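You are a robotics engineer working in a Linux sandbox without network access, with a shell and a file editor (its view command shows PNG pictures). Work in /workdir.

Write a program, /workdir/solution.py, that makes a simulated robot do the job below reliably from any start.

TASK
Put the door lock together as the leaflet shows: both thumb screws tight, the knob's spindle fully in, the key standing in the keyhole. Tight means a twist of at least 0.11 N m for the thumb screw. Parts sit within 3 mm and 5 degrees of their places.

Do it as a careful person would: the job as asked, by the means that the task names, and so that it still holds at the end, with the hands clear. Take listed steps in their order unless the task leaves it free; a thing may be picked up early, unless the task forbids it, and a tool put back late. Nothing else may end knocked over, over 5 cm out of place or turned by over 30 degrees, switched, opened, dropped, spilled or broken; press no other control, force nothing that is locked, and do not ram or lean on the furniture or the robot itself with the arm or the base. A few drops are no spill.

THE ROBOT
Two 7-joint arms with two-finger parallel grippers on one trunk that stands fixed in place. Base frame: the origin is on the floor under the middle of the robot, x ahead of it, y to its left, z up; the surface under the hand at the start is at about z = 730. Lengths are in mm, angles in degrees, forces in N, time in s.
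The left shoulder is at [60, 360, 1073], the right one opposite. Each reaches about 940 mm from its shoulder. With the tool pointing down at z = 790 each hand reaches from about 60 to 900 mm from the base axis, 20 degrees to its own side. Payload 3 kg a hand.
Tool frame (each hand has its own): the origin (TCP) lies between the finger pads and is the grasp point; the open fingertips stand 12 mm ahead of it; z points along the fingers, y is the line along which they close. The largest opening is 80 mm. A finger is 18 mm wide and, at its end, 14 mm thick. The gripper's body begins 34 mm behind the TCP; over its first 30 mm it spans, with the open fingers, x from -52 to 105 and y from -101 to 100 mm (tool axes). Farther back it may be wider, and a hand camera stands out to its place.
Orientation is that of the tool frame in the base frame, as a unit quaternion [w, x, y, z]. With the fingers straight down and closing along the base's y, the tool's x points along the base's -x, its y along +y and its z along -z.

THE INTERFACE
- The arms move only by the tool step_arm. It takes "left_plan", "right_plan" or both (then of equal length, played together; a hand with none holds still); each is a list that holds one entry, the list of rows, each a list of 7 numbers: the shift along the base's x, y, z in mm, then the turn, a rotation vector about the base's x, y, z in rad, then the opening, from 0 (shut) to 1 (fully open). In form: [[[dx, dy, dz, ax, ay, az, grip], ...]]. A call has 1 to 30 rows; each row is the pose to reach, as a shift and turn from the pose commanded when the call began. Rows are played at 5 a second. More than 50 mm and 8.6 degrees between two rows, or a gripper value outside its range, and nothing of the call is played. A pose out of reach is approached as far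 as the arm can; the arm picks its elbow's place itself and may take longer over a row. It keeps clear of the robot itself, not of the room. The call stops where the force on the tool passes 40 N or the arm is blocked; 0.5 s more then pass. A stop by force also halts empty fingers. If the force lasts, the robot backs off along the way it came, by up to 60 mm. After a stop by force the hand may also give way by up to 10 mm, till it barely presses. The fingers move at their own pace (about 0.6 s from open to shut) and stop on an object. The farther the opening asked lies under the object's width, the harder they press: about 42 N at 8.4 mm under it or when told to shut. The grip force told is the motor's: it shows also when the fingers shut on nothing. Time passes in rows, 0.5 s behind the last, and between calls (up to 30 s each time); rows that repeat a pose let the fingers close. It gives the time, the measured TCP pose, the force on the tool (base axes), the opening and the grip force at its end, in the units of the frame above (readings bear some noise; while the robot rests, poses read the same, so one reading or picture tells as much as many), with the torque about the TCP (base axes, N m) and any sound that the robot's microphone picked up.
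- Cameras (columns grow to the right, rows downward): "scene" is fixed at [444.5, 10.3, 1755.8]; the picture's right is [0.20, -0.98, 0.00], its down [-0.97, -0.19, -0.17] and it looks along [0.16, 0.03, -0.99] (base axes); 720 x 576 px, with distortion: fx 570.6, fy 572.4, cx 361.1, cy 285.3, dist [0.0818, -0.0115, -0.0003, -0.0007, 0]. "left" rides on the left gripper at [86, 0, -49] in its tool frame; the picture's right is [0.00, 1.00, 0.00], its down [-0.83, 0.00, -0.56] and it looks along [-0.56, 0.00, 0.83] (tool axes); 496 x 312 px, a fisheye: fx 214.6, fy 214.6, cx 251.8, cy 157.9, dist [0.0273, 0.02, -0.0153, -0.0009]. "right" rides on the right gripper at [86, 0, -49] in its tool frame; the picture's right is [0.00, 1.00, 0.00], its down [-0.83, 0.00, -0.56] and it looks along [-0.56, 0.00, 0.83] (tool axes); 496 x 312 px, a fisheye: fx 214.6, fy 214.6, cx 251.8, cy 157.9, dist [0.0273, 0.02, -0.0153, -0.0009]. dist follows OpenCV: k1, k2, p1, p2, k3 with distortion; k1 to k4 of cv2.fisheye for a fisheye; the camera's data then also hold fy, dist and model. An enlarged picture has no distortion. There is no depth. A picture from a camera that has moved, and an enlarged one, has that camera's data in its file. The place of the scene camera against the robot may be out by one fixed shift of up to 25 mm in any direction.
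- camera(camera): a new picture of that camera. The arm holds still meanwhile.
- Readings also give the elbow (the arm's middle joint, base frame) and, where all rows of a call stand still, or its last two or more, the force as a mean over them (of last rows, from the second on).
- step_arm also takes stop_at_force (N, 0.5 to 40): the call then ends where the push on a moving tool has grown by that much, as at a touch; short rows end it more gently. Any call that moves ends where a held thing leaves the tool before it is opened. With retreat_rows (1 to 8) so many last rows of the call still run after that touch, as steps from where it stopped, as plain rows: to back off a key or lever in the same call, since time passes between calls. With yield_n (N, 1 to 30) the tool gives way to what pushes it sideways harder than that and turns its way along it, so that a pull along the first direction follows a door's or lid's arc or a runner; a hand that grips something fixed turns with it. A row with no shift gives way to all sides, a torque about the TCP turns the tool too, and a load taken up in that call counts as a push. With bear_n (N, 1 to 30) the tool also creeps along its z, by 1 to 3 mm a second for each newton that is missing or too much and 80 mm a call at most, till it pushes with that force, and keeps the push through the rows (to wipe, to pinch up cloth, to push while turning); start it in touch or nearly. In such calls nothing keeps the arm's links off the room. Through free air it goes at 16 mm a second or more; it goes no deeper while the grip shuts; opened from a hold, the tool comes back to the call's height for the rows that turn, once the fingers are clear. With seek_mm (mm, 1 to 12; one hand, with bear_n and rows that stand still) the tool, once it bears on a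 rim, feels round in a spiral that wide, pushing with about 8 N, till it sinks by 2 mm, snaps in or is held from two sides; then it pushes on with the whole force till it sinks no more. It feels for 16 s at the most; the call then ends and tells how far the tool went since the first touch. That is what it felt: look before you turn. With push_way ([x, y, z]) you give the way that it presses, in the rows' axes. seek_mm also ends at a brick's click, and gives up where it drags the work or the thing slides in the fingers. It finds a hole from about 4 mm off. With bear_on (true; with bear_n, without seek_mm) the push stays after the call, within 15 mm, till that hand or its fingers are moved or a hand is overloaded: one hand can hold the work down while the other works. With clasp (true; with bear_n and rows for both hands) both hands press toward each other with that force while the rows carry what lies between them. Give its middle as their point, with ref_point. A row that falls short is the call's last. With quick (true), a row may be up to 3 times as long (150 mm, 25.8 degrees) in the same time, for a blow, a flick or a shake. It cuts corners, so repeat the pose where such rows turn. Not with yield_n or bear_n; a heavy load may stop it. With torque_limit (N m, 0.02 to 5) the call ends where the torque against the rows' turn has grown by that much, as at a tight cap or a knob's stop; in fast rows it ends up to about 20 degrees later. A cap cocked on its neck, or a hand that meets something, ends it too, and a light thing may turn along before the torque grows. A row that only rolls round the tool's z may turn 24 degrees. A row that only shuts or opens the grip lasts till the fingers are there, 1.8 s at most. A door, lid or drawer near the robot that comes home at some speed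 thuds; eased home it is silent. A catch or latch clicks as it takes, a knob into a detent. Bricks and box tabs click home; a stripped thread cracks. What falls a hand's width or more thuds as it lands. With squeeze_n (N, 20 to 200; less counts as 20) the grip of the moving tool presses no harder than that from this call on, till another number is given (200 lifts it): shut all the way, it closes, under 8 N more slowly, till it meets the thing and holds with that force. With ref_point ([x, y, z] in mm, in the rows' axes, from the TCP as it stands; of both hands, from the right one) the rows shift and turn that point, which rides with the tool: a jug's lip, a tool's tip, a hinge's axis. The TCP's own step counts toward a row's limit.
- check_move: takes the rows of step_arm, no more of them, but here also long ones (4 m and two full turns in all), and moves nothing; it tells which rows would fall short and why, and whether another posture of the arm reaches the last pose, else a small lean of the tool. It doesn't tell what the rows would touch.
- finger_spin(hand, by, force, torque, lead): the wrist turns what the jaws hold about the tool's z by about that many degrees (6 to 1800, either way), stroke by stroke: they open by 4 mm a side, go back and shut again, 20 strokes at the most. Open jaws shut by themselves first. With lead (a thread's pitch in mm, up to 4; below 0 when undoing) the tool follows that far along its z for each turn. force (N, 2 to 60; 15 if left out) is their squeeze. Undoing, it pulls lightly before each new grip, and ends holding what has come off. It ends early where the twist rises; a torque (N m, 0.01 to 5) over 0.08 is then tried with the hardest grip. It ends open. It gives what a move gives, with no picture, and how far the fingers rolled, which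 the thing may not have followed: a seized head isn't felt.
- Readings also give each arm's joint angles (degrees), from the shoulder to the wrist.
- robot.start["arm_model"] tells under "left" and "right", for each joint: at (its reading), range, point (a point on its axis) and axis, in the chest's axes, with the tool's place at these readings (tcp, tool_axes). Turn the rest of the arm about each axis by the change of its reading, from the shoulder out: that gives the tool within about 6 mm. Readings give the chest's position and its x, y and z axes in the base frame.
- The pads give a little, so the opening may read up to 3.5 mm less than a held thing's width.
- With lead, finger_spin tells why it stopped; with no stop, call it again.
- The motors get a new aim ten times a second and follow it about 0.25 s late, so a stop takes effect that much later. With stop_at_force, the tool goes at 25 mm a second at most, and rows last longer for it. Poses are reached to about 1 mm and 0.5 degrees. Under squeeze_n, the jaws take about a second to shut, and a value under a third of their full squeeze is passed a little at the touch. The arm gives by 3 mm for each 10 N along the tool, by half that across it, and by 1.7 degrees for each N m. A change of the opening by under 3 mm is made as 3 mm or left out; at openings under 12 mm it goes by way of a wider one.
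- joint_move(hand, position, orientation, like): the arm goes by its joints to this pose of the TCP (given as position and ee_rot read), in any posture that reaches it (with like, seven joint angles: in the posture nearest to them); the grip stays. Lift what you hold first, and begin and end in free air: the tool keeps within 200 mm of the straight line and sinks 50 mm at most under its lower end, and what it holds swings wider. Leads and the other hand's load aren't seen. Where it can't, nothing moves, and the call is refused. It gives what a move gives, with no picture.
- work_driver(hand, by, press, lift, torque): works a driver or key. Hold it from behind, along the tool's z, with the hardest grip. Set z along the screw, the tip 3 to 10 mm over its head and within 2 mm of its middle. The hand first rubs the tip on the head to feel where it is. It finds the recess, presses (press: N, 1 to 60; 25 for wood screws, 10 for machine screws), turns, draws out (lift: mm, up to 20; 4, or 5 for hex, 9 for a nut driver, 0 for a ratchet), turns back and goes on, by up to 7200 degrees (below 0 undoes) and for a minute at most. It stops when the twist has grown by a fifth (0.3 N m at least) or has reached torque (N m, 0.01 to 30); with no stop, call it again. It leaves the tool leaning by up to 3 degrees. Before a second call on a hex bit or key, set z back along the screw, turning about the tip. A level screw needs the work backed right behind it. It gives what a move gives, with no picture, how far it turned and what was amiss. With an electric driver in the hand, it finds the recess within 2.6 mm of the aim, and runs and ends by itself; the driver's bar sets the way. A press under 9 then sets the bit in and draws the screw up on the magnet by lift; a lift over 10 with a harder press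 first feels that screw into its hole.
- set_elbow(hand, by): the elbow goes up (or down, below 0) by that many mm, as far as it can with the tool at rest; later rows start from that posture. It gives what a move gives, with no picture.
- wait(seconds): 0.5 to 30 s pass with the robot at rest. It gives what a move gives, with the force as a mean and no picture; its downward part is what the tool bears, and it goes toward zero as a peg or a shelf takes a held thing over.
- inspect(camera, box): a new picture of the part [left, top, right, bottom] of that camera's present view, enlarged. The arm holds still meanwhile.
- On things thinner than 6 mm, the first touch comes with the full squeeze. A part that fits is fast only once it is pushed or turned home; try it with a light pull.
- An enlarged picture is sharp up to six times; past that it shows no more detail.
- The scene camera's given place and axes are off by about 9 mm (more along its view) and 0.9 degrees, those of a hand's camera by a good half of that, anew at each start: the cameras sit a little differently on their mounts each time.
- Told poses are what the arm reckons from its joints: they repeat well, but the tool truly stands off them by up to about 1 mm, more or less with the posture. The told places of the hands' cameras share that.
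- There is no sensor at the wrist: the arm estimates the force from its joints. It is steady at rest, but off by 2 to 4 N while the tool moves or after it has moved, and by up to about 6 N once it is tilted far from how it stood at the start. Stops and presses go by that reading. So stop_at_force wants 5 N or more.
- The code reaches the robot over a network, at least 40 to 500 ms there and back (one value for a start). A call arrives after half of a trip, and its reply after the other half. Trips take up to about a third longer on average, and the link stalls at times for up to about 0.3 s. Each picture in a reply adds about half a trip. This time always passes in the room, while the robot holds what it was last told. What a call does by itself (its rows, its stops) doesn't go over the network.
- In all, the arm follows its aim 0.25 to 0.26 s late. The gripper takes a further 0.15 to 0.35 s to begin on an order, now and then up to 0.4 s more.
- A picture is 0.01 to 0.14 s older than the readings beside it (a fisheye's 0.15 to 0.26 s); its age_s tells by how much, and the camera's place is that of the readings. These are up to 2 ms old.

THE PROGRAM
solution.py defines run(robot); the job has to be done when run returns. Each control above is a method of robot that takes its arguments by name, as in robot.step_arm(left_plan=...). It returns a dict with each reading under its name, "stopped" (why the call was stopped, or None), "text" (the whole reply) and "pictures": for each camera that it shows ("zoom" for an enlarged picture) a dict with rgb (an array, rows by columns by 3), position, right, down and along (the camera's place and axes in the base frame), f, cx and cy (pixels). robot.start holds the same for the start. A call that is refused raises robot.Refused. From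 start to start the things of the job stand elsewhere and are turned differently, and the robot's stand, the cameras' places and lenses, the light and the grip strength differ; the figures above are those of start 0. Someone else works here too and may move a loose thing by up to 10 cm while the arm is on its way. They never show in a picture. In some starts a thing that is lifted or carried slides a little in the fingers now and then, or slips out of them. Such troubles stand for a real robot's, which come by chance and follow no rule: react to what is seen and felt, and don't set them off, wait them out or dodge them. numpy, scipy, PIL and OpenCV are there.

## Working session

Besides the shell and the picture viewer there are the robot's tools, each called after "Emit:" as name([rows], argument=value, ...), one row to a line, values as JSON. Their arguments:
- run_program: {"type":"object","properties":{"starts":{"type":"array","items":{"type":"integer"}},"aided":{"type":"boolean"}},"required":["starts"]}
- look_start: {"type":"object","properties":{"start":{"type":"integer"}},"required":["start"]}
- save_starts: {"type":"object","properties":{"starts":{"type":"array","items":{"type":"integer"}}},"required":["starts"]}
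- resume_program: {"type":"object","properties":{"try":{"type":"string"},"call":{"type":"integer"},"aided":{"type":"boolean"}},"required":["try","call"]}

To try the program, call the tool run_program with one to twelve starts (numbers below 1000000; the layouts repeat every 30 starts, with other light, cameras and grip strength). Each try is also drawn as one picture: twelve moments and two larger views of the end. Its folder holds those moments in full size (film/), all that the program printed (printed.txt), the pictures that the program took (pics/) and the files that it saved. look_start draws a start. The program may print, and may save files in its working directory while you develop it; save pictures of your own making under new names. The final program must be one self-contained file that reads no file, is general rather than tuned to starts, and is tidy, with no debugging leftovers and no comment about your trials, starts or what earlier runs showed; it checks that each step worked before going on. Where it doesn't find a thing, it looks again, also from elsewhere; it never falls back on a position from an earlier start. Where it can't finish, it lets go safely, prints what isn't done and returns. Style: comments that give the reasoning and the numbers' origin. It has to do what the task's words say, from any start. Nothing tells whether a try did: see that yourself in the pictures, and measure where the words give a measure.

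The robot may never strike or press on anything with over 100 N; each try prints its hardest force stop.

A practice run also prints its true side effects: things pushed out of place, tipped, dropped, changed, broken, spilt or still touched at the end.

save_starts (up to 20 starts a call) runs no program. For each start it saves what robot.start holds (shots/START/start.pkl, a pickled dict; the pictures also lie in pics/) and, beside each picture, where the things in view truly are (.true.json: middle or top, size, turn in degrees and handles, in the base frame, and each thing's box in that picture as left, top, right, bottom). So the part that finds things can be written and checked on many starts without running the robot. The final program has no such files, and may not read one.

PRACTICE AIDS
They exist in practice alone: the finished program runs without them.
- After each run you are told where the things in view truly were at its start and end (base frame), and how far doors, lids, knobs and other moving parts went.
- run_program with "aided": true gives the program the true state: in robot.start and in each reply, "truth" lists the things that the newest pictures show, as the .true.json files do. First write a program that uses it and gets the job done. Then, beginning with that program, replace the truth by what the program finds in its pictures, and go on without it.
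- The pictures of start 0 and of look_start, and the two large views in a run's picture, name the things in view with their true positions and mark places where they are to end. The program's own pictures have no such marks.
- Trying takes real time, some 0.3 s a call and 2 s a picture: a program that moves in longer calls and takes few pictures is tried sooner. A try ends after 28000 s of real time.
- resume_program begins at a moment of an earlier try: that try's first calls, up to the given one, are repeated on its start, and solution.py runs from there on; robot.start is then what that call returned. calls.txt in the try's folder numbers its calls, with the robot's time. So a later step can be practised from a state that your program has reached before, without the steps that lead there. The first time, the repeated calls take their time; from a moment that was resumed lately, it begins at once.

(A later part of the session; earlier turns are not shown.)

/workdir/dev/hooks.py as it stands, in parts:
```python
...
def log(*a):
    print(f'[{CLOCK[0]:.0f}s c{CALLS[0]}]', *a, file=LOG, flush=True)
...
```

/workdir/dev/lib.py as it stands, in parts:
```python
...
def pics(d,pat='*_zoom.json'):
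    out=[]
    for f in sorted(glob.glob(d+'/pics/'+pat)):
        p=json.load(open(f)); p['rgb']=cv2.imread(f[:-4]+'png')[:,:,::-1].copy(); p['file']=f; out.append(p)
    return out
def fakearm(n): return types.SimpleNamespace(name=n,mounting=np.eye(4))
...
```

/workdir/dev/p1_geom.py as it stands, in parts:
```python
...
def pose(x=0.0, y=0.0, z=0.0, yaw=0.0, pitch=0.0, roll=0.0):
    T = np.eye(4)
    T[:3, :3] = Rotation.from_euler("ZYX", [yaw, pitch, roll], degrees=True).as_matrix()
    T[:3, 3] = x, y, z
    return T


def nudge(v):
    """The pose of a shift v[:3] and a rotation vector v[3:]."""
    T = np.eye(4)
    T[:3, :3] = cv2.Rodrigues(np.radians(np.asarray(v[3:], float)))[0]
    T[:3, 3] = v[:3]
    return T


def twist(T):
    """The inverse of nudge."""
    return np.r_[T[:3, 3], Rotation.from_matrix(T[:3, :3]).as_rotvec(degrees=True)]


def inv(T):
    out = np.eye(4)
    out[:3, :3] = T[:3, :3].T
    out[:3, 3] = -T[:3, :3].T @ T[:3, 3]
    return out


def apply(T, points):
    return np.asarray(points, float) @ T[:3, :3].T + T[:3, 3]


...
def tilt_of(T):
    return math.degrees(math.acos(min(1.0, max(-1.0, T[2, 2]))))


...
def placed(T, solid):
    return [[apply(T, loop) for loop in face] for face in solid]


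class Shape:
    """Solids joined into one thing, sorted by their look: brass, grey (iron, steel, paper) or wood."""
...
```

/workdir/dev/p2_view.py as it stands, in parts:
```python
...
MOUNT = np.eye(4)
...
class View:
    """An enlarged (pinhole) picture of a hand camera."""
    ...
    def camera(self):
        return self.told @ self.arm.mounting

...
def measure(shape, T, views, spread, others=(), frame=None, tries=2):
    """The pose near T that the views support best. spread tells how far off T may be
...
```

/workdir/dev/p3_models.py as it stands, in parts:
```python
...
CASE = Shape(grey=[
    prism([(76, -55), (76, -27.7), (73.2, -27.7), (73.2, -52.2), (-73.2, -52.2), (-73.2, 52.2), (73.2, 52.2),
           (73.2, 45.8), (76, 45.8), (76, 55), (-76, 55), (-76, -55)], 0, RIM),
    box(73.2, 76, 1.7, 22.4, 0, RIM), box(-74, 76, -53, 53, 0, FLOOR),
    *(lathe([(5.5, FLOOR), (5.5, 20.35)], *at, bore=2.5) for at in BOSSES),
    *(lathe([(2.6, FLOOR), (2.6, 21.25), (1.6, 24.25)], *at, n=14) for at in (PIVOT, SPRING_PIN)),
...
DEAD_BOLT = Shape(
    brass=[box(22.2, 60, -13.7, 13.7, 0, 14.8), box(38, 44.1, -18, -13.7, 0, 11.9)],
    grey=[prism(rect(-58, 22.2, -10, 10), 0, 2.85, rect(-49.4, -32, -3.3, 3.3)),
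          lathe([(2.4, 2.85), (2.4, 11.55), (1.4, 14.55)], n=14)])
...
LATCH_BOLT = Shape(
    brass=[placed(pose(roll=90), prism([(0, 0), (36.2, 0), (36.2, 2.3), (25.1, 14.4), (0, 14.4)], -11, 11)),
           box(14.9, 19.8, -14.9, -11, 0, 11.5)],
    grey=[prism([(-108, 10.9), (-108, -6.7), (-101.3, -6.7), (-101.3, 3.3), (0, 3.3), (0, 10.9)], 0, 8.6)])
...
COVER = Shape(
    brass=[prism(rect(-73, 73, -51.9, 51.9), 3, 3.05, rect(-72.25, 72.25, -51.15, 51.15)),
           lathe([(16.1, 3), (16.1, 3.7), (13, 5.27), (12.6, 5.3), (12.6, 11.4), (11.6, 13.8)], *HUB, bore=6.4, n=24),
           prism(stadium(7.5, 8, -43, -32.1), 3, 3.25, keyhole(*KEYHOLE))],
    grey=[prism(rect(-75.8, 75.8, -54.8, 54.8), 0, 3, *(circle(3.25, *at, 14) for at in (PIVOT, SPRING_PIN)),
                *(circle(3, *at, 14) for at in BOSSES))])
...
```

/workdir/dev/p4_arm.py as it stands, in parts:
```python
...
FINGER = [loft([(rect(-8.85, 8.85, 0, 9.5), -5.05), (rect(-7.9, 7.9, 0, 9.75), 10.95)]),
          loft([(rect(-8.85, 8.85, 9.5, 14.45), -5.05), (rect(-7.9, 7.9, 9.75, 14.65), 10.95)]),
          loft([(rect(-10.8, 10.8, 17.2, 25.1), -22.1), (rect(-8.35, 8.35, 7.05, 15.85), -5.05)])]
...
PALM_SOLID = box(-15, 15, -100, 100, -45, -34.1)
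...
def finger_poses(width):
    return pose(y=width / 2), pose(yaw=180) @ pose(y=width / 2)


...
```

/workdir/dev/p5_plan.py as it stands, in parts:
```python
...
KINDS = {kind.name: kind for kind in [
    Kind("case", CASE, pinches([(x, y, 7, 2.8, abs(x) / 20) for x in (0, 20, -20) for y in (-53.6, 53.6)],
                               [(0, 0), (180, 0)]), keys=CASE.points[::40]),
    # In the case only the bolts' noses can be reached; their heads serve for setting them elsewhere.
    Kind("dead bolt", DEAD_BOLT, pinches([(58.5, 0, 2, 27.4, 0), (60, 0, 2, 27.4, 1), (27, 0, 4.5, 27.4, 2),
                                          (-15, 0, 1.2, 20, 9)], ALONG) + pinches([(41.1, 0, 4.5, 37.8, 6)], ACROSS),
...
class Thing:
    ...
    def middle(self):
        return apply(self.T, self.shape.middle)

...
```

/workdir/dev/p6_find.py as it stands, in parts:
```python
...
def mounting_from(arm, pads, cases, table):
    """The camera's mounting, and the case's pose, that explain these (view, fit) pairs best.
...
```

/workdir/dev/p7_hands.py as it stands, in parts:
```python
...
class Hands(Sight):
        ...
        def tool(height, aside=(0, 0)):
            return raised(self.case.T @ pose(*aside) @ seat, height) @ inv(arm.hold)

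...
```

View /workdir/out/m.png

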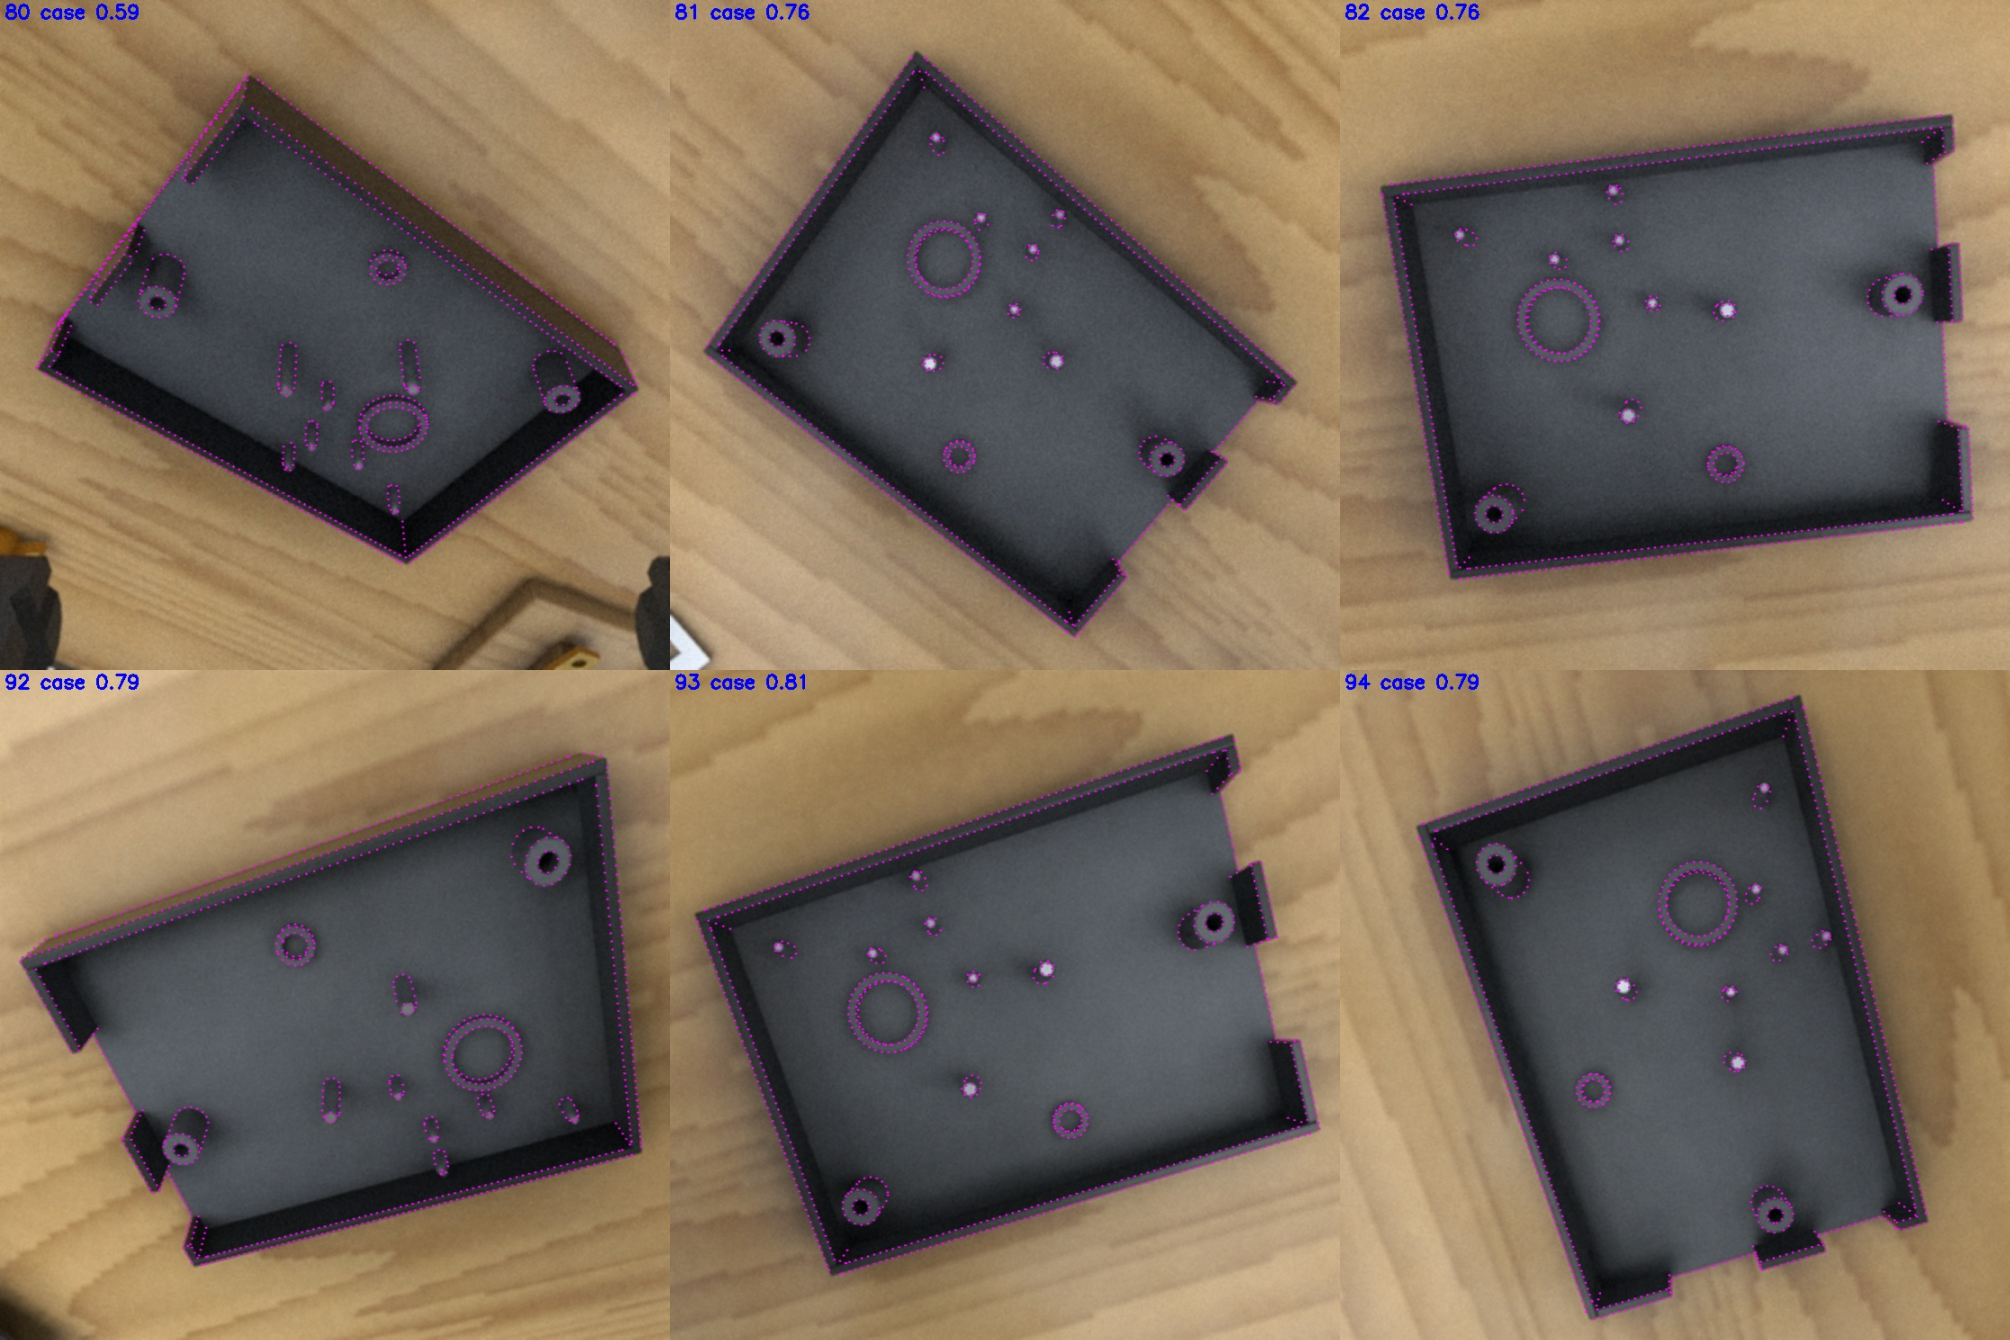

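```bash
cd /workdir && sed -n 1,260p dev/p2_view.py
```

```text
# ----------------------------------------------------------------------------
# Seeing. The parts are shiny and mirror the table, so their colour says
# little; they are found and measured by laying their edges on the pictures'.
# ----------------------------------------------------------------------------

# The hand camera in the tool frame, from the robot's data sheet.
MOUNT = np.eye(4)
MOUNT[:3, :3] = Rotation.from_matrix([[0, -0.8268, -0.5625], [1, 0, 0], [0, -0.5625, 0.8268]]).as_matrix()
MOUNT[:3, 3] = 86, 0, -48.7
SIDE = 496  # an enlarged picture is so many pixels wide and high
BINS = 8  # edge directions that are told apart when searching


def edge_maps(tone, level):
    """Per edge direction, how much each pixel looks like such an edge (0 to 1); level is a half-sure slope."""
    gx, gy = (cv2.Sobel(tone, cv2.CV_32F, *order, scale=1 / 8) for order in ((1, 0), (0, 1)))
    add = np.ones((1, 3), np.float32)
    xx, yy, xy = (cv2.transform(product, add) for product in (gx * gx, gy * gy, gx * gy))
    angles = np.arange(BINS) * 2 * np.pi / BINS
    scale = 1 / (xx + yy + level ** 2)
    c, s = (xx - yy) * scale, 2 * xy * scale
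    return np.array([np.maximum(math.cos(a) * c + math.sin(a) * s, 0) for a in angles])


def tolerant(maps, radius):
    """Edge maps that forgive a miss by radius pixels, but still like a hit best."""
    disc = cv2.getStructuringElement(cv2.MORPH_ELLIPSE, (2 * radius + 1,) * 2)
    return np.array([cv2.blur(cv2.dilate(m, disc), (radius | 1,) * 2) for m in maps])


def colour(tone):
    """Red over blue and red over green, which do not change with the brightness, and blue itself."""
    red, green, blue = np.moveaxis(np.log(np.maximum(np.exp(tone) - 17, 1)), -1, 0)
    # A bright camera cuts off the wood's red, and then its green. They are made up by wood's usual
    # ratios (as logarithms, 0.34 for green over blue and 0.6 of that for red over green); white stays white.
    full = math.log(255)
    green = np.where((green > full) & (blue < full - 0.06), np.maximum(green, blue + 0.34), green)
    red = np.where(red > full, np.maximum(red, green + 0.6 * np.minimum(green - blue, 0.4)), red)
    return np.dstack([red - blue, red - green, blue])


def direction_bin(normal):
    return np.rint(np.arctan2(normal[..., 1], normal[..., 0]) * BINS / np.pi).astype(int) % BINS


class View:
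    """An enlarged (pinhole) picture of a hand camera."""

    def __init__(self, picture, arm):
        self.rgb, self.f, self.arm = picture["rgb"], picture["f"], arm
        self.centre = np.array([picture["cx"], picture["cy"]], float)
        self.told = np.eye(4)
        axes = np.array([picture["right"], picture["down"], picture["along"]], float).T
        self.told[:3, :3] = Rotation.from_matrix(axes).as_matrix()
        self.told[:3, 3] = picture["position"]
        self.tool = self.told @ inv(MOUNT)
        self.blockers = []  # (shape, pose) of the fingers and of what they held
        # Logarithms make an edge on black iron count like one on bright brass.
        self.tone = cv2.GaussianBlur(np.log(np.float32(self.rgb) + 25), (0, 0), 0.7)
        self.maps = {}

    @property
    def camera(self):
        return self.told @ self.arm.mounting

    def pixels(self, points):
        """Where points of the camera's frame show."""
        return self.f * points[..., :2] / np.maximum(points[..., 2:], 1.0) + self.centre

    def shows(self, uv, margin=4):
        return ((uv > margin) & (uv < np.array(self.rgb.shape[1::-1]) - 1 - margin)).all(-1)

    def lines(self, T, points, directions):
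        """Camera coordinates, pixels and picture normals of edge points of a thing at T."""
        seen = inv(self.camera) @ T
        local = apply(seen, points)
        uv = self.pixels(local)
        run = self.pixels(local + 0.1 * directions @ seen[:3, :3].T) - uv
        run /= np.linalg.norm(run, axis=1, keepdims=True) + 1e-9
        return local, uv, np.c_[-run[:, 1], run[:, 0]]

    def samples(self, shape, T, others=(), spacing=4.0):
        """Points and directions, some pixels apart, on those edges of shape at T that show here."""
        camera = self.camera
        middle = apply(inv(camera) @ T, shape.middle)
        step = spacing * max(middle[2], 40.0) / self.f
        points, directions = shape.at(*shape.outline((inv(T) @ camera)[:3, 3], step))
        world = apply(T, points)
        local = apply(inv(camera), world)
        keep = np.flatnonzero(self.shows(self.pixels(local)) & (local[:, 2] > 10))
        for other, where in [(shape, T), *others, *self.blockers]:
            if other is not shape or where is T:
                back = inv(where)
                keep = keep[~other.hides(apply(back, camera[:3, 3]), apply(back, world[keep]))]
        return points[keep], directions[keep]

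    def nearest_edges(self, uv, normal, reach):
        """The picture's edge next to each sample: its offset in pixels, and how sure it is."""
        offsets = np.arange(-reach - 2, reach + 3, dtype=np.float32)
        run = np.c_[normal[:, 1], -normal[:, 0]]
        profile = 0
        for side in (-1.5, 0, 1.5):
            grid = np.float32((uv + side * run)[:, None] + offsets[None, :, None] * normal[:, None])
            profile = profile + cv2.remap(self.tone, grid, None, cv2.INTER_LINEAR,
                                          borderMode=cv2.BORDER_REPLICATE) / 3
        slope = np.linalg.norm(profile[:, 2:] - profile[:, :-2], axis=2) / 2
        left, mid, right = slope[:, :-2], slope[:, 1:-1], slope[:, 2:]
        offsets = offsets[2:-2] + 0.5 * (left - right) / np.minimum(left - 2 * mid + right, -1e-6)
        # Grain and wood figure stay under about 0.03 per pixel; real edges saturate the weight.
        sure = np.where((mid >= left) & (mid > right), mid ** 2 / (mid ** 2 + 0.04 ** 2), 0)
        best = np.argmax(sure * np.sqrt(mid) / (1 + (offsets / (0.5 * reach)) ** 2), axis=1)
        rows = np.arange(len(uv))
        return np.clip(offsets[rows, best], -reach, reach), sure[rows, best]

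    def response(self, radius):
        """Tolerant edge maps at half size; radius is in pixels of the full picture."""
        radius = min((1, 2, 3, 5, 8), key=lambda step: abs(step - radius / 2))
        if not self.maps:
            full = np.uint8(255 * edge_maps(self.tone, 0.06))
            self.maps[0] = full.reshape(BINS, SIDE // 2, 2, SIDE // 2, 2).max((2, 4))
        if radius not in self.maps:
            self.maps[radius] = tolerant(self.maps[0], radius)
        return self.maps[radius]

    def unexplained(self, others, middle, scale, half):
        """Tolerant maps of the edges that the others do not account for: half cells of scale pixels around middle."""
        maps = np.uint8(100 * edge_maps(self.tone, 0.06))
        for shape, T in [*others, *self.blockers]:
            _, uv, normal = self.lines(T, *self.samples(shape, T, others, 2.0))
            for (u, v), k in zip(np.rint(uv).astype(int), direction_bin(normal)):
                maps[np.arange(k - 2, k + 3) % BINS, v - 3:v + 4, u - 3:u + 4] = 0
        warp = np.c_[scale * np.eye(2), middle - scale * half]
        maps = np.array([cv2.warpAffine(m, warp, (2 * half + 1,) * 2, flags=cv2.INTER_LINEAR | cv2.WARP_INVERSE_MAP)
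                         for m in tolerant(maps, round(scale))])
        return np.uint8(np.maximum(maps - 0.3 * np.roll(maps, BINS // 2, 0), 0))


class Fit:
    """A measured pose. support is the share of the expected edges that the pictures show."""

    def __init__(self, T, support, information, count):
        self.T, self.support, self.information, self.count = T, float(support), information, count
        # For comparing unlike poses: a quarter of any outline finds some edge by chance.
        self.evidence = (self.support - 0.25) * math.sqrt(count)


def refine(shape, T, views, spread, frame, start=np.zeros(6), others=(), reaches=(1.6, 1.0, 0.6, 0.45)):
    """Least squares on the edges. The pose is T moved by a twist in frame, whose standard
    deviations beforehand are spread; each round looks for edges within its reach (mm)."""
    local, v = inv(frame) @ T, np.array(start, float)
    prior = np.diag(1 / np.square(spread))
    samples = [view.samples(shape, frame @ nudge(v) @ local, others) for view in views]
    used = [(view, s) for view, s in zip(views, samples) if len(s[0]) >= 12]
    count = sum(len(s[0]) for _, s in used)
    information, support = np.zeros((6, 6)), 0.0
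    for reach in reaches:
        T = frame @ nudge(v) @ local
        information, pull, support = np.zeros((6, 6)), np.zeros(6), 0.0
        for view, (points, directions) in used:
            seen, uv, normal = view.lines(T, points, directions)
            pixel = seen[:, 2] / view.f  # mm per pixel
            span = int(np.clip(round(reach / pixel.mean()), 2, 24))
            offset, sure = view.nearest_edges(uv, normal, span)
            across = np.c_[normal, -(normal * seen[:, :2]).sum(1) / seen[:, 2]]
            across = across @ (inv(view.camera) @ frame)[:3, :3]
            J = np.c_[across, np.radians(np.cross(apply(inv(frame) @ T, points) - v[:3], across))]
            # However many samples a picture gives, the shapes are good to about 0.05 mm only.
            variance = (0.05 ** 2 + (0.1 * pixel.mean()) ** 2) * max(len(points), 100)
            weight = sure / (1 + (offset / max(0.7, 0.3 * span)) ** 2) ** 2 / variance
            information += J.T @ (J * weight[:, None])
            pull += J.T @ (weight * offset * pixel)
            support += (sure * np.exp(-(offset / np.maximum(0.4 / pixel, 1.0)) ** 2)).sum() / count
        v += np.linalg.solve(information + prior, pull - prior @ v)
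    return Fit(frame @ nudge(v) @ local, support, information, count)


def likely_twists(shape, T, views, spread, frame, others, count):
    """The twists within two spreads that lay the edges best, by a random search that narrows down."""
    local = inv(frame) @ T
    tables = []
    for view in views:
        points, directions = view.samples(shape, T, others, 6.0)
        if len(points) >= 8:
            pick = np.unique(np.linspace(0, len(points) - 1, max(60, 240 // len(views))).astype(int))
            seen, _, normal = view.lines(T, points[pick], directions[pick])
            tables.append((view, np.float32(apply(local, points[pick])), direction_bin(normal), seen[:, 2].mean()))
    if not tables:
        return [np.zeros(6)]
    rng = np.random.default_rng(1)
    twists = np.r_[np.zeros((1, 6)), rng.uniform(-2, 2, (1500, 6)) * spread]
    arm = np.r_[np.ones(3), np.full(3, np.radians(np.linalg.norm(apply(local, shape.points), axis=1).max()))]
    slack = max(0.3 * (spread * arm).max(), 0.6)
    for scatter in (0.35, 0.2, 0.1, 0):
        turns = Rotation.from_rotvec(twists[:, 3:], degrees=True).as_matrix()
        score = 0
        for view, points, bins, depth in tables:
            seen = inv(view.camera) @ frame
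            moved = np.float32(seen[:3, :3] @ turns) @ points.T + np.float32(apply(seen, twists[:, :3]))[..., None]
            uv = moved[:, :2] * np.float32(view.f / 2) / np.maximum(moved[:, 2:], 1)
            uv = np.clip(uv + np.float32(view.centre / 2)[:, None], 0, SIDE // 2 - 1).astype(np.int32)
            score = score + view.response(slack * view.f / depth)[bins, uv[:, 1], uv[:, 0]].sum(1, dtype=float)
        twists = twists[np.argsort(-score * (1 - 0.004 * np.square(twists / spread).sum(1)))[:40]]
        if scatter:
            twists = np.r_[twists, np.repeat(twists, 14, 0) + rng.normal(0, scatter, (560, 6)) * spread]
            slack = max(0.6 * slack, 0.5)
    chosen = []
    for v in twists:
        if all(np.abs((v - other) * arm).max() > 1.5 for other in chosen):
            chosen.append(v)
    return chosen[:count]


def measure(shape, T, views, spread, others=(), frame=None, tries=2):
    """The pose near T that the views support best. spread tells how far off T may be
    (mm along and degrees about the axes of frame: level, through the thing's middle, if left out)."""
    frame = pose(*apply(T, shape.middle)) if frame is None else frame
    spread = np.array(spread, float)
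    starts = likely_twists(shape, T, views, spread, frame, others, tries)
    return max((refine(shape, T, views, spread, frame, v, others) for v in starts), key=lambda fit: fit.support)


def best_yaw(shape, fit, views, others, turns=(0,)):
    """Most edges of a round thing fit at any yaw, so a fit can miss that its arm or legs point elsewhere.
    This tries the 36 degrees to either side of each of the turns."""
    spread = 0.4, 0.4, 0.4, 0.5, 0.8, 18
    fits = [measure(shape, fit.T @ pose(yaw=turn), views, spread, others, fit.T, 4) for turn in turns]
    best = max(fits, key=lambda entry: entry.support)
    return best if best.support > fit.support + 0.02 else fit


def spindle_votes(T, view):
    """The yaw of the camera about the knob at T; and for each half degree from there up to 90, how well the picture
    shows the end edges of the square spindle. Their slopes tell its yaw; the long edges are too rounded for that."""
    x, y, _ = apply(inv(T), view.camera[:3, 3])
    facing, yaws, scores = math.degrees(math.atan2(y, x)), np.arange(-90, 90, 0.5), []
    edge = np.linspace((3.9, -2.9, 0.2), (3.9, 2.9, 0.2), 30)
    for yaw in yaws:
        seen, uv, normal = view.lines(T @ pose(yaw=facing + yaw), edge, np.tile([0, 1, 0], (30, 1)))
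        offsets = np.arange(-1.4, 1.4, 0.03)[:, None, None] * view.f / seen[0, 2]
        profile = cv2.remap(view.tone, np.float32(uv + offsets * normal), None, cv2.INTER_CUBIC)
        # Slopes count by their logarithm over the grain's 0.03, lest a bright rim behind the spindle outvote it.
        scores.append(np.log1p(np.linalg.norm(profile[4:] - profile[:-4], axis=2) / 0.03).mean(1).max())
    # Two edges show, 90 degrees apart; each counts by the length at which it is seen.
    return facing, np.log(np.average(np.reshape(scores, (2, -1)), 0, np.cos(np.radians(yaws)).reshape(2, -1)) + 1e-6)


def any_poses(shape, views, near, floor, others, count):
    """Rough poses, all different, for a thing that lies anyhow over the floor, its middle within 24 mm of near."""
    cell = max(1.4, shape.radius / 20)
    places = np.mgrid[-24:24:cell, -24:24:cell, 1:56:1.3 * cell].reshape(3, -1).T + [*near[:2], floor]
    centre = places.mean(0)
    # So many random turns that the next one moves the thing's rim by about two cells.
    turns = Rotation.random(200 * math.ceil((shape.radius / cell) ** 3 / 40 + 20), random_state=1)
    matrices = np.float32(turns.as_matrix())
    # What shows of the shape from 300 sides: 48 points with their edges' directions, and the length of it all.
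    sides, patterns, lengths = matrices[:300, 2], [], []
    for eye in shape.middle + 200 * sides:
        points, directions = shape.at(*shape.outline(eye, cell / 2))
        shown = np.c_[points - shape.middle, directions][~shape.hides(eye, points)]
        patterns.append(shown[np.linspace(0, len(shown) - 1, 48).astype(int)].reshape(96, 3))
```

```bash
cd /workdir && cat runs/043_start208/pics/049_zoom.json; echo; cat runs/043_start208/pics/000_right.json; echo; cat runs/043_start208/pics/000_left.json; echo; cat runs/043_start207/pics/000_right.json; echo; sed -n 100,400p runs/043_start208/log.txt | grep -E 'fit [0-9]+ (case|cover) ' | awk '$8!="" ' | grep -E 's0\.[5-9]' | cut -c1-150 | head -60
```

```text
{"position": [591.4, 61.8, 933.2], "right": [-0.6211, 0.7838, 0.003], "down": [0.6501, 0.5129, 0.5607], "along": [0.4379, 0.3502, -0.828], "f": 609.6, "cx": 243.7, "cy": 211.7, "age_s": 0.211}
{"position": [592.7, -117.0, 1046.6], "right": [-0.0003, 1.0, 0.0004], "down": [0.8262, 0.0, 0.5633], "along": [0.5633, 0.0004, -0.8262], "f": 214.6, "cx": 251.8, "cy": 157.9, "fy": 214.6, "dist": [0.0273, 0.02, -0.0153, -0.0009], "model": "fisheye", "age_s": 0.224}
{"position": [468.1, 342.4, 1020.9], "right": [0.0011, 1.0, -0.0003], "down": [0.826, -0.0007, 0.5637], "along": [0.5637, -0.0009, -0.826], "f": 214.6, "cx": 251.8, "cy": 157.9, "fy": 214.6, "dist": [0.0273, 0.02, -0.0153, -0.0009], "model": "fisheye", "age_s": 0.184}
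{"position": [429.3, -235.3, 1099.0], "right": [-0.0006, 1.0, -0.0013], "down": [0.8265, 0.0012, 0.5629], "along": [0.5629, -0.0007, -0.8265], "f": 214.6, "cx": 251.8, "cy": 157.9, "fy": 214.6, "dist": [0.0273, 0.02, -0.0153, -0.0009], "model": "fisheye", "age_s": 0.174}
[304s c123]   fit 305 cover  v2 n2569 s0.54 d [-2.82  0.54 -2.41 -1.67 -1.27 -1.1 ] sd [0.22 0.18 0.45 0.36 0.28 0.18]
[307s c128]   fit 306 cover  v6 n5671 s0.54 d [-1.04  0.05 -1.1   0.47 -0.07 -0.4 ] sd [0.12 0.12 0.14 0.14 0.12 0.1 ]
[329s c136]   fit 307 case  v2 n1803 s0.53 d [-0.09 -0.14 -0.44 -0.04  0.02  0.16] sd [0.12 0.14 0.25 0.19 0.19 0.13]
[348s c144]   fit 308 case  v3 n2354 s0.61 d [-0.12 -0.11 -0.83  0.09 -0.03  0.04] sd [0.09 0.12 0.19 0.23 0.29 0.1 ]
[348s c144]   fit 309 case  v3 n2360 s0.63 d [-0.02  0.16  0.02 -0.07 -0.05 -0.02] sd [0.09 0.12 0.18 0.22 0.28 0.1 ]
[348s c144]   fit 310 case  v3 n2363 s0.62 d [-0.01  0.01 -0.   -0.03  0.02 -0.04] sd [0.09 0.12 0.18 0.22 0.27 0.1 ]
[348s c144]   fit 311 case  v1 n792 s0.77 d [-0.04  0.19  0.06  0.02  0.   -0.02] sd [0.14 0.15 0.29 0.18 0.18 0.12]
[348s c144]   fit 312 case  v1 n788 s0.62 d [-0.19 -0.21  0.01 -0.04 -0.02 -0.  ] sd [0.19 0.17 0.3  0.18 0.19 0.14]
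[348s c144]   fit 313 case  v1 n778 s0.66 d [ 0.18 -0.07  0.02  0.02  0.    0.04] sd [0.13 0.17 0.31 0.18 0.19 0.12]
[368s c152]   fit 341 cover  v3 n3665 s0.50 d [-1.25 -1.64 -0.99  3.15 -0.06  0.34] sd [0.12 0.13 0.24 0.28 0.31 0.13]
[368s c152]   fit 342 cover  v3 n3678 s0.50 d [-0.31 -1.3  -0.09  3.38 -1.65 -0.12] sd [0.11 0.14 0.26 0.3  0.32 0.12]
[368s c152]   fit 343 cover  v3 n3643 s0.50 d [ 0.13  0.74  1.2  -2.2  -2.7  -0.03] sd [0.13 0.14 0.22 0.28 0.3  0.13]
[368s c152]   fit 344 cover  v3 n3682 s0.50 d [ 0.68  0.   -0.85 -0.76  1.75  0.71] sd [0.11 0.14 0.22 0.29 0.28 0.12]
[368s c152]   fit 347 cover  v3 n3676 s0.52 d [-0.14 -0.36  0.56 -0.56  0.08 -0.36] sd [0.1  0.13 0.23 0.27 0.28 0.11]
[368s c152]   fit 349 cover  v3 n3669 s0.51 d [-0.11  0.24 -0.21 -0.39  0.13 -0.04] sd [0.1  0.12 0.23 0.27 0.29 0.11]
[368s c152]   fit 350 cover  v3 n3675 s0.52 d [-0.11 -0.04  0.21 -0.2   0.35  0.18] sd [0.1  0.13 0.23 0.27 0.28 0.11]
[368s c152]   fit 351 cover  v3 n3641 s0.50 d [ 0.25  0.09  0.14  0.03  0.28 -0.12] sd [0.12 0.14 0.22 0.29 0.31 0.13]
[368s c152]   fit 352 cover  v3 n3675 s0.51 d [ 0.05 -0.19  0.16  0.52 -0.41 -0.19] sd [0.11 0.13 0.23 0.27 0.29 0.12]
[368s c152]   fit 353 cover  v3 n3686 s0.51 d [ 0.05 -0.1   0.15  0.14 -0.16  0.01] sd [0.1  0.14 0.23 0.28 0.29 0.11]
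[368s c152]   fit 354 cover  v1 n1224 s0.56 d [-0.01  0.03  0.04  0.   -0.02  0.02] sd [0.17 0.19 0.32 0.18 0.18 0.14]
[368s c152]   fit 355 cover  v1 n1253 s0.51 d [ 0.02 -0.03 -0.   -0.01  0.01 -0.01] sd [0.17 0.18 0.33 0.19 0.19 0.14]
```

```bash
cd /workdir && cat > dev/t70.py <<'E'
# focal scale check: calibration with f scaled
from lib import *
import re
def load(run):
    P=pics(run)
    return P
def widths(run):
    return None
run=sys.argv[1]; side=sys.argv[2]
P=load(run)
fing=P[0:3] if side=='left' else P[11:14]
surv=P[3:11] if side=='left' else P[14:22]
cas=P[25:28] if side=='left' else P[22:25]
L=[l for l in open(run+'/log.txt') if 'calibrated '+side in l][0]
nums=[float(x) for x in re.findall(r'-?\d+\.?\d*',L.split('calibrated')[1])]
print(nums)
def own(view):
    o=copy.copy(view); o.told=MOUNT; o.blockers=[]; return o
for k in [float(x) for x in sys.argv[3:]] or (0.96,0.98,0.99,1,1.01,1.02,1.04):
    arm=fakearm(side); arm.mounting=nudge(np.array(nums[:6]))
    def V(p):
        q=dict(p); q['f']=p['f']*k; return View(q,arm)
    shots=[(own(V(p)),Shape(grey=[*[placed(T,s) for T in finger_poses(w) for s in FINGER],PALM_SOLID])) for p,w in zip(fing,(20,50,79.9))]
    views=[V(p) for p in cas]; T=pose(*nums[6:9],nums[9])
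    for sp in ((2,2,4,.3,.3,.3),(1,1,1.5,.3,.3,.3)):
        pads=[(v,measure(s,np.eye(4),[v],sp,frame=MOUNT)) for v,s in shots]
        arm.mounting=mounting_from(arm,pads,[],0)[0]
    for spread in ((3,3,4,.5,.5,1.5),(.8,.8,.8,.4,.4,.5),(.8,.8,.8,.4,.4,.5)):
        pads=[(v,measure(s,np.eye(4),[v],(1,1,1.5,.3,.3,.3),frame=MOUNT)) for v,s in shots]
        cases=[(v,measure(CASE,T,[v],spread,tries=3)) for v in views]
        arm.mounting,T=mounting_from(arm,pads,cases,730)
    sv=[V(p) for p in surv]
    f=measure(CASE,T,sv,(2,2,5,.2,.2,.5),tries=3)
    print(k,twist(arm.mounting),T[:3,3],'pads',np.array([f.support for _,f in pads]),np.array([twist(inv(MOUNT)@f.T@MOUNT)[2] for _,f in pads]),'cases',np.array([f.support for _,f in cases]),'survey',f.T[:3,3],round(f.support,2),f.count)
E
cd dev && export OMP_NUM_THREADS=1; (python3 t70.py /workdir/runs/043_start208 right > ../out/a.txt &  python3 t70.py /workdir/runs/043_start208 left > ../out/b.txt; wait); cat ../out/a.txt ../out/b.txt
```

```text
[-2.81, -2.71, -12.71, 0.5, 0.06, -0.18, 712.26, 159.6, 725.28, -90.0]
0.96 [-2.63 -3.48 -9.08 -0.04 -0.02 -0.09] [711.7  159.25 730.4 ] pads [0.51 0.42 0.29] [ 0.74  0.39 -0.25] cases [0.62 0.74 0.75] survey [712.92 161.3  736.45] 0.69 363
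0.98 [ -2.8   -3.41 -11.23   0.13   0.03  -0.15] [711.92 159.34 728.1 ] pads [0.57 0.47 0.32] [ 0.35  0.   -0.44] cases [0.69 0.77 0.78] survey [713.53 160.86 730.62] 0.7 365
0.99 [ -2.78  -3.19 -12.08   0.28   0.03  -0.19] [712.06 159.49 726.68] pads [0.55 0.46 0.37] [ 0.24 -0.18 -0.42] cases [0.69 0.77 0.78] survey [714.04 160.61 727.84] 0.71 365
1 [ -2.73  -2.99 -12.92   0.42   0.03  -0.17] [712.22 159.61 725.34] pads [0.52 0.44 0.36] [ 0.08 -0.16 -0.47] cases [0.67 0.76 0.77] survey [714.77 160.3  725.24] 0.71 366
1.01 [ -2.64  -2.55 -13.73   0.67  -0.01  -0.13] [712.56 159.9  724.09] pads [0.46 0.4  0.35] [ 0.07 -0.09 -0.29] cases [0.44 0.75 0.75] survey [716.   159.92 723.29] 0.66 368
1.02 [ -2.53  -2.39 -14.39   0.79  -0.04  -0.08] [712.62 159.96 722.61] pads [0.41 0.34 0.32] [-0.16 -0.08 -0.5 ] cases [0.37 0.72 0.73] survey [716.59 159.13 721.77] 0.63 363
1.04 [ -2.42  -1.94 -16.26   1.13  -0.06  -0.02] [713.18 160.37 720.26] pads [0.32 0.32 0.26] [ 0.25 -0.29 -0.11] cases [0.36 0.67 0.67] survey [718.08 157.52 718.96] 0.6 369
[-4.73, 1.08, -1.13, -0.43, 0.22, 0.11, 711.64, 158.76, 730.44, -90.0]
0.96 [-4.79  0.37  1.87 -1.07  0.22  0.02] [711.01 158.86 735.15] pads [0.52 0.47 0.42] [ 0.59  0.24 -0.03] cases [0.67 0.75 0.65] survey [709.06 158.14 742.27] 0.63 1676
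0.98 [-4.78  0.58  0.36 -0.77  0.22  0.08] [711.29 158.73 732.73] pads [0.55 0.51 0.48] [0.46 0.26 0.05] cases [0.76 0.79 0.77] survey [710.63 158.02 736.45] 0.7 1670
0.99 [-4.72  0.69 -0.5  -0.64  0.21  0.13] [711.44 158.73 731.69] pads [0.56 0.51 0.49] [ 0.49  0.18 -0.06] cases [0.79 0.8  0.78] survey [711.19 158.02 733.8 ] 0.75 1671
1 [-4.71  0.82 -1.36 -0.52  0.21  0.13] [711.6  158.75 730.66] pads [0.54 0.51 0.48] [ 0.27  0.16 -0.19] cases [0.79 0.8  0.79] survey [711.91 157.97 730.91] 0.75 1674
1.01 [-4.79  1.01 -2.12 -0.37  0.24  0.1 ] [711.77 158.76 729.55] pads [0.49 0.47 0.47] [ 0.07  0.13 -0.17] cases [0.77 0.8  0.8 ] survey [712.72 157.85 728.11] 0.74 1678
1.02 [-4.76  1.23 -2.91 -0.21  0.24  0.11] [711.93 158.77 728.46] pads [0.44 0.41 0.45] [-0.19  0.32  0.09] cases [0.74 0.78 0.78] survey [713.57 157.83 725.25] 0.75 1664
1.04 [-4.69  1.49 -4.19  0.09  0.23  0.16] [712.29 158.66 725.99] pads [0.37 0.36 0.4 ] [-0.25 -0.26  0.06] cases [0.65 0.73 0.72] survey [715.32 157.83 719.3 ] 0.73 1666
```

```bash
cd /workdir && cat > dev/t71.py <<'E'
from lib import *
run='/workdir/runs/043_start208'
P=pics(run)
print(len(P))
for side,m,sl in (('right',[-2.81,-2.71,-12.71,0.5,0.06,-0.18],slice(14,22)),('left',[-4.73,1.08,-1.13,-0.43,0.22,0.11],slice(3,11))):
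    arm=fakearm(side); arm.mounting=nudge(np.array(m))
    V=[View(p,arm) for p in P[sl]]
    for name,T in (('cover',pose(779,-81,755,-66)@pose(*-COVER.middle)),('case',pose(711,159,730,-90)),('dead bolt',pose(568,234,730,75)@pose(*-DEAD_BOLT.middle[:2])),('latch bolt',pose(682,403,730,-100)@pose(*-LATCH_BOLT.middle[:2]))):
        for g in (V[:4],V[4:]):
            f=measure(KINDS[name].shape,T,g,(3,3,6,1.5,1.5,1.5),tries=4)
            if f.count>200: print(side,name,g[0].camera[:3,3].round(),f.count,round(f.support,2),apply(f.T,KINDS[name].shape.middle)-apply(T,KINDS[name].shape.middle), round(tilt_of(f.T),1))
E
cd dev && OMP_NUM_THREADS=1 python3 t71.py; python3 - <<'E'
import json
for x in json.load(open('/workdir/shots/28/pics/000_scene.true.json'))['things']: print(x['name'],x['centre'],x['foot_top_z'],x['yaw'],x['tilt'])
E
cat /workdir/runs/043_start208/calls.txt | sed -n 120,135p; ls /workdir/runs/043_start208
```

```text
157
right cover [ 653. -137. 1143.] 1625 0.56 [ 2.96  1.42 -2.54] 0.2
right case [ 653. -137. 1143.] 352 0.54 [ 3.3 -0.  -2.8] 0.2
left cover [ 649.  145. 1131.] 902 0.55 [ 1.29 -0.92  0.26] 0.7
left case [ 649.  425. 1131.] 535 0.79 [ 1.44 -1.16  0.89] 0.4
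left case [ 649.  145. 1131.] 1135 0.79 [ 1.3  -0.98 -0.03] 0.9
left dead bolt [ 649.  425. 1131.] 252 0.76 [ 0.68 -0.55  0.51] 0.0
left dead bolt [ 649.  145. 1131.] 288 0.7 [ 0.5  -0.22 -1.07] 0.2
left latch bolt [ 649.  425. 1131.] 306 0.7 [ 1.28 -0.33  0.92] 2.1
lock case [711.0, 159.0, 742.0] [730.0, 754.0] -90.0 0
dead bolt [568.0, 234.0, 737.0] [730.0, 745.0] 75.0 0
latch bolt [682.0, 403.0, 737.0] [730.0, 745.0] -100.0 0
square-holed follower [872.0, 120.0, 739.0] [730.0, 747.0] 19.0 0
latch spring [543.0, -19.0, 737.0] [730.0, 744.0] -108.0 0
lock lever [774.0, 443.0, 751.0] [750.0, 753.0] 10.0 0
lock lever [784.0, 389.0, 751.0] [750.0, 753.0] 10.0 0
lock lever [794.0, 335.0, 751.0] [750.0, 753.0] 10.0 0
lock cover [779.0, -81.0, 755.0] [748.0, 762.0] -66.0 0
door knob [563.0, -182.0, 767.0] [730.0, 803.0] -95.0 0
iron key [647.0, -122.0, 774.0] [736.0, 812.0] -87.0 0
thumb screw [642.0, -32.0, 767.0] [757.0, 777.0] -87.0 0
thumb screw [645.0, -77.0, 767.0] [757.0, 777.0] -87.0 0
screw holder [646.0, -107.0, 748.0] [730.0, 766.0] -87.0 0
cover holder [750.0, -123.0, 739.0] [730.0, 748.0] -85.0 0
120 299.4 s joint_move
121 304.0 s step_arm
122 304.3 s inspect
123 304.8 s inspect
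124 306.9 s step_arm
125 307.2 s inspect
126 307.7 s inspect
127 308.2 s inspect
128 308.7 s inspect
129 310.8 s step_arm
130 313.0 s step_arm
131 317.6 s step_arm
132 320.8 s step_arm
133 321.2 s inspect
134 327.0 s step_arm
135 328.7 s step_arm
calls.txt
film
film.png
fits
log.txt
pics
printed.txt
solution.py
```

Emit:
save_starts(starts=[208])

```text
shots/208: start.pkl, pics/000_scene.true.json, pics/000_right.true.json, pics/000_left.true.json
```

```bash
cd /workdir && cat > dev/t72.py <<'E'
from lib import *
for n in [208]+list(range(30))+list(range(1000,1018)):
    f=f'/workdir/shots/{n}/start.pkl'
    if not os.path.exists(f): continue
    s=pickle.load(open(f,'rb')); out=[]
    for side in ('left','right'):
        p=s['pictures'][side]; v=View(p,fakearm(side))
        w,x,y,z=s[side+'_ee_rot']; T=pose(*s[side+'_position']); T[:3,:3]=Rotation.from_quat([x,y,z,w]).as_matrix()
        out.append(np.r_[v.tool[:3,3]-T[:3,3], twist(v.tool@inv(T))[3:]])
    print(n,*out, s['chest position'])
E
cd dev && OMP_NUM_THREADS=1 python3 t72.py
```

```text
208 [-0.83  0.79  0.32 -0.02  0.03  0.05] [ 2.55  0.44 -4.11  0.02  0.06  0.02] [-0.3, 0.1, 1072.8]
0 [ 0.9  -0.31  0.31  0.06 -0.    0.07] [ 0.39 -0.18 -0.32  0.06  0.01 -0.02] [0.1, 0.0, 1073.0]
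1 [ 0.89 -0.62  0.39 -0.01  0.01  0.04] [ 0.84 -0.33 -1.34  0.02  0.07 -0.03] [0.2, 0.2, 1073.1]
2 [ 1.1  -0.49  0.23  0.05  0.12 -0.02] [-0.29 -0.48 -0.46  0.1   0.11 -0.04] [0.0, 0.1, 1072.8]
3 [ 0.85 -0.2   0.39  0.   -0.06 -0.07] [-0.14 -0.36 -0.3   0.04  0.05 -0.01] [0.1, 0.1, 1073.1]
4 [-0.11  0.67  0.19 -0.08  0.01  0.03] [-0.2   0.42 -0.2  -0.08  0.    0.1 ] [-0.1, 0.0, 1073.1]
5 [-1.16 -0.05  0.34  0.08  0.08 -0.08] [-0.51  0.33 -0.3   0.02  0.02 -0.01] [-0.0, 0.1, 1072.9]
6 [ 0.83 -0.94 -0.22 -0.04  0.08 -0.07] [ 0.03 -0.09 -0.42 -0.07  0.08 -0.02] [0.0, 0.1, 1073.1]
7 [ 0.88 -0.11  0.27  0.01  0.13  0.04] [ 0.06 -0.14 -0.37  0.03  0.05 -0.05] [-0.0, -0.1, 1073.0]
8 [ 0.73 -0.68  0.54 -0.12 -0.04  0.04] [ 0.14 -0.29 -0.34 -0.06 -0.04  0.04] [-0.2, -0.0, 1073.1]
9 [ 0.69 -0.28  0.18 -0.02  0.02 -0.04] [ 0.24 -0.3  -0.23 -0.04 -0.04 -0.04] [-0.2, -0.1, 1073.2]
10 [ 0.24 -1.41  0.57  0.01 -0.05 -0.08] [ 1.07 -0.52 -2.    0.02 -0.09 -0.03] [0.0, -0.1, 1073.0]
11 [ 0.57  0.55  0.14  0.07  0.04 -0.05] [ 0.15  0.21 -0.42  0.07  0.06  0.02] [0.1, 0.1, 1073.1]
12 [ 0.83 -0.22  0.26 -0.1  -0.04  0.07] [ 0.26 -0.26  0.   -0.06 -0.07  0.05] [-0.1, -0.0, 1072.9]
13 [1.08 0.44 0.08 0.06 0.14 0.11] [ 0.89 -0.01 -0.49  0.04  0.12  0.04] [-0.1, -0.0, 1073.1]
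14 [ 0.33  1.27  0.25 -0.04 -0.03  0.  ] [ 0.21  0.26 -0.35 -0.06 -0.01 -0.06] [-0.1, -0.1, 1073.2]
15 [-1.09  0.44  0.19 -0.06 -0.01  0.18] [-0.47  0.49 -0.25 -0.06 -0.03  0.14] [0.0, -0.2, 1072.9]
16 [ 0.78 -0.95  0.17  0.04  0.02 -0.05] [-0.04 -0.37 -0.16  0.03  0.04 -0.06] [0.1, 0.0, 1073.0]
17 [ 0.68  1.02  0.36 -0.02 -0.09 -0.04] [ 0.11  0.22  0.01  0.05 -0.01  0.03] [-0.1, -0.1, 1073.0]
18 [-0.11 -0.66 -0.12 -0.01  0.01  0.15] [-0.   -0.33 -0.5  -0.04  0.    0.07] [0.2, -0.1, 1072.9]
19 [ 0.04 -1.3   0.47  0.01 -0.05  0.06] [-0.36 -0.35 -0.13  0.05 -0.05  0.01] [0.1, -0.1, 1073.1]
20 [0.39 0.63 0.18 0.01 0.01 0.02] [ 0.37 -0.02 -0.25  0.03  0.04 -0.03] [0.1, 0.0, 1073.1]
21 [-0.62 -0.27 -0.04  0.09  0.03 -0.05] [-0.48 -0.16 -0.55  0.02  0.1  -0.05] [-0.1, -0.0, 1072.9]
22 [-0.36  1.03  0.39  0.04 -0.04  0.04] [ 0.1   0.51 -0.4   0.05  0.   -0.02] [0.0, 0.2, 1073.0]
23 [-0.28  0.77  0.33 -0.03  0.09 -0.07] [-0.09  0.22 -0.26  0.02 -0.01 -0.01] [0.1, 0.1, 1073.1]
24 [-1.07  0.17  0.16  0.02 -0.04 -0.03] [-0.2   0.31 -0.4  -0.04  0.    0.01] [-0.1, 0.1, 1073.0]
25 [ 1.27 -0.58  0.62  0.01 -0.08 -0.06] [ 0.53 -0.62 -0.16  0.01 -0.04 -0.08] [-0.0, -0.0, 1073.0]
26 [-0.7  -1.3   0.4  -0.    0.    0.05] [-0.7  -0.29 -0.69 -0.02 -0.01  0.06] [0.0, 0.1, 1073.2]
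27 [-3.4  -0.73 -2.    0.11  0.    0.  ] [-0.02  0.1  -0.54  0.1   0.03  0.1 ] [0.0, 0.1, 1073.0]
28 [-0.94  0.42  0.43  0.03 -0.07 -0.02] [-0.5   0.22 -0.5   0.08  0.   -0.04] [-0.1, -0.1, 1073.1]
29 [0.08 0.95 0.26 0.08 0.03 0.08] [ 0.02  0.14 -0.57  0.08  0.09  0.03] [0.0, -0.1, 1073.0]
1000 [-0.85  0.11  0.12  0.03  0.05  0.12] [-0.22  0.18 -0.36  0.04  0.02  0.08] [0.1, 0.0, 1073.0]
1001 [ 0.59 -0.8   0.21 -0.    0.01  0.05] [ 0.18 -0.59 -0.63 -0.06  0.02 -0.01] [0.1, -0.0, 1073.0]
1002 [-0.79 -0.48  0.12  0.05 -0.02  0.1 ] [-0.39  0.19 -0.39  0.03 -0.01  0.09] [0.0, 0.1, 1073.0]
1003 [-0.74 -1.13  0.24  0.03  0.04 -0.04] [-0.32 -0.03 -0.73  0.04  0.02  0.02] [-0.1, -0.1, 1073.1]
1004 [-0.54 -0.81  0.13  0.01  0.05  0.06] [-0.1   0.02 -0.3   0.07  0.    0.04] [-0.2, 0.0, 1073.0]
1005 [ 0.26  0.71  0.44 -0.01 -0.07  0.08] [ 0.24  0.37 -0.23  0.02 -0.04  0.04] [0.1, 0.0, 1073.1]
1006 [-0.66  0.51  0.17  0.01 -0.05  0.12] [-0.12  0.58  0.04  0.01  0.02  0.05] [0.0, 0.1, 1072.9]
1007 [ 0.76 -0.52  0.5   0.09 -0.07  0.01] [ 0.47 -0.02 -0.28  0.05 -0.08 -0.04] [0.0, 0.2, 1072.9]
1008 [ 0.85  1.24 -0.98  0.16  0.05  0.  ] [ 0.06  0.35 -0.37  0.24  0.05  0.04] [0.2, -0.0, 1073.0]
1009 [1.19 0.77 0.38 0.   0.01 0.05] [ 0.38 -0.09 -0.63 -0.04  0.02 -0.03] [-0.0, -0.1, 1072.9]
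1010 [ 0.01 -1.23  0.52 -0.06  0.1  -0.02] [-0.25 -0.43 -0.49 -0.01  0.06 -0.04] [-0.1, 0.1, 1072.9]
1011 [-0.99  0.24  0.43 -0.03 -0.   -0.09] [-0.38  0.27 -0.14 -0.11  0.1  -0.02] [0.0, -0.2, 1073.1]
1012 [-0.49 -0.66  0.22  0.   -0.02  0.08] [-0.29  0.06 -0.28  0.03 -0.01  0.02] [0.1, -0.2, 1073.0]
1013 [ 0.56 -0.68  0.4   0.05 -0.07  0.05] [ 0.03 -0.16 -0.34  0.06 -0.04  0.06] [0.1, 0.1, 1073.0]
1014 [ 0.46  1.17  0.3   0.02 -0.07 -0.03] [ 0.32  0.24 -0.37  0.01 -0.02 -0.04] [-0.2, -0.1, 1072.9]
1015 [-0.84  0.08  0.21 -0.    0.04 -0.08] [-0.16  0.25 -0.41  0.03 -0.04  0.  ] [0.1, 0.1, 1072.9]
1016 [ 0.82 -0.67  0.33  0.07 -0.02  0.05] [ 0.29 -0.23 -0.51  0.05  0.01  0.02] [-0.1, 0.1, 1073.1]
1017 [-0.3   0.71  0.19 -0.03  0.    0.02] [ 0.06  0.1  -0.4  -0.06  0.04  0.1 ] [0.1, 0.0, 1073.1]
```

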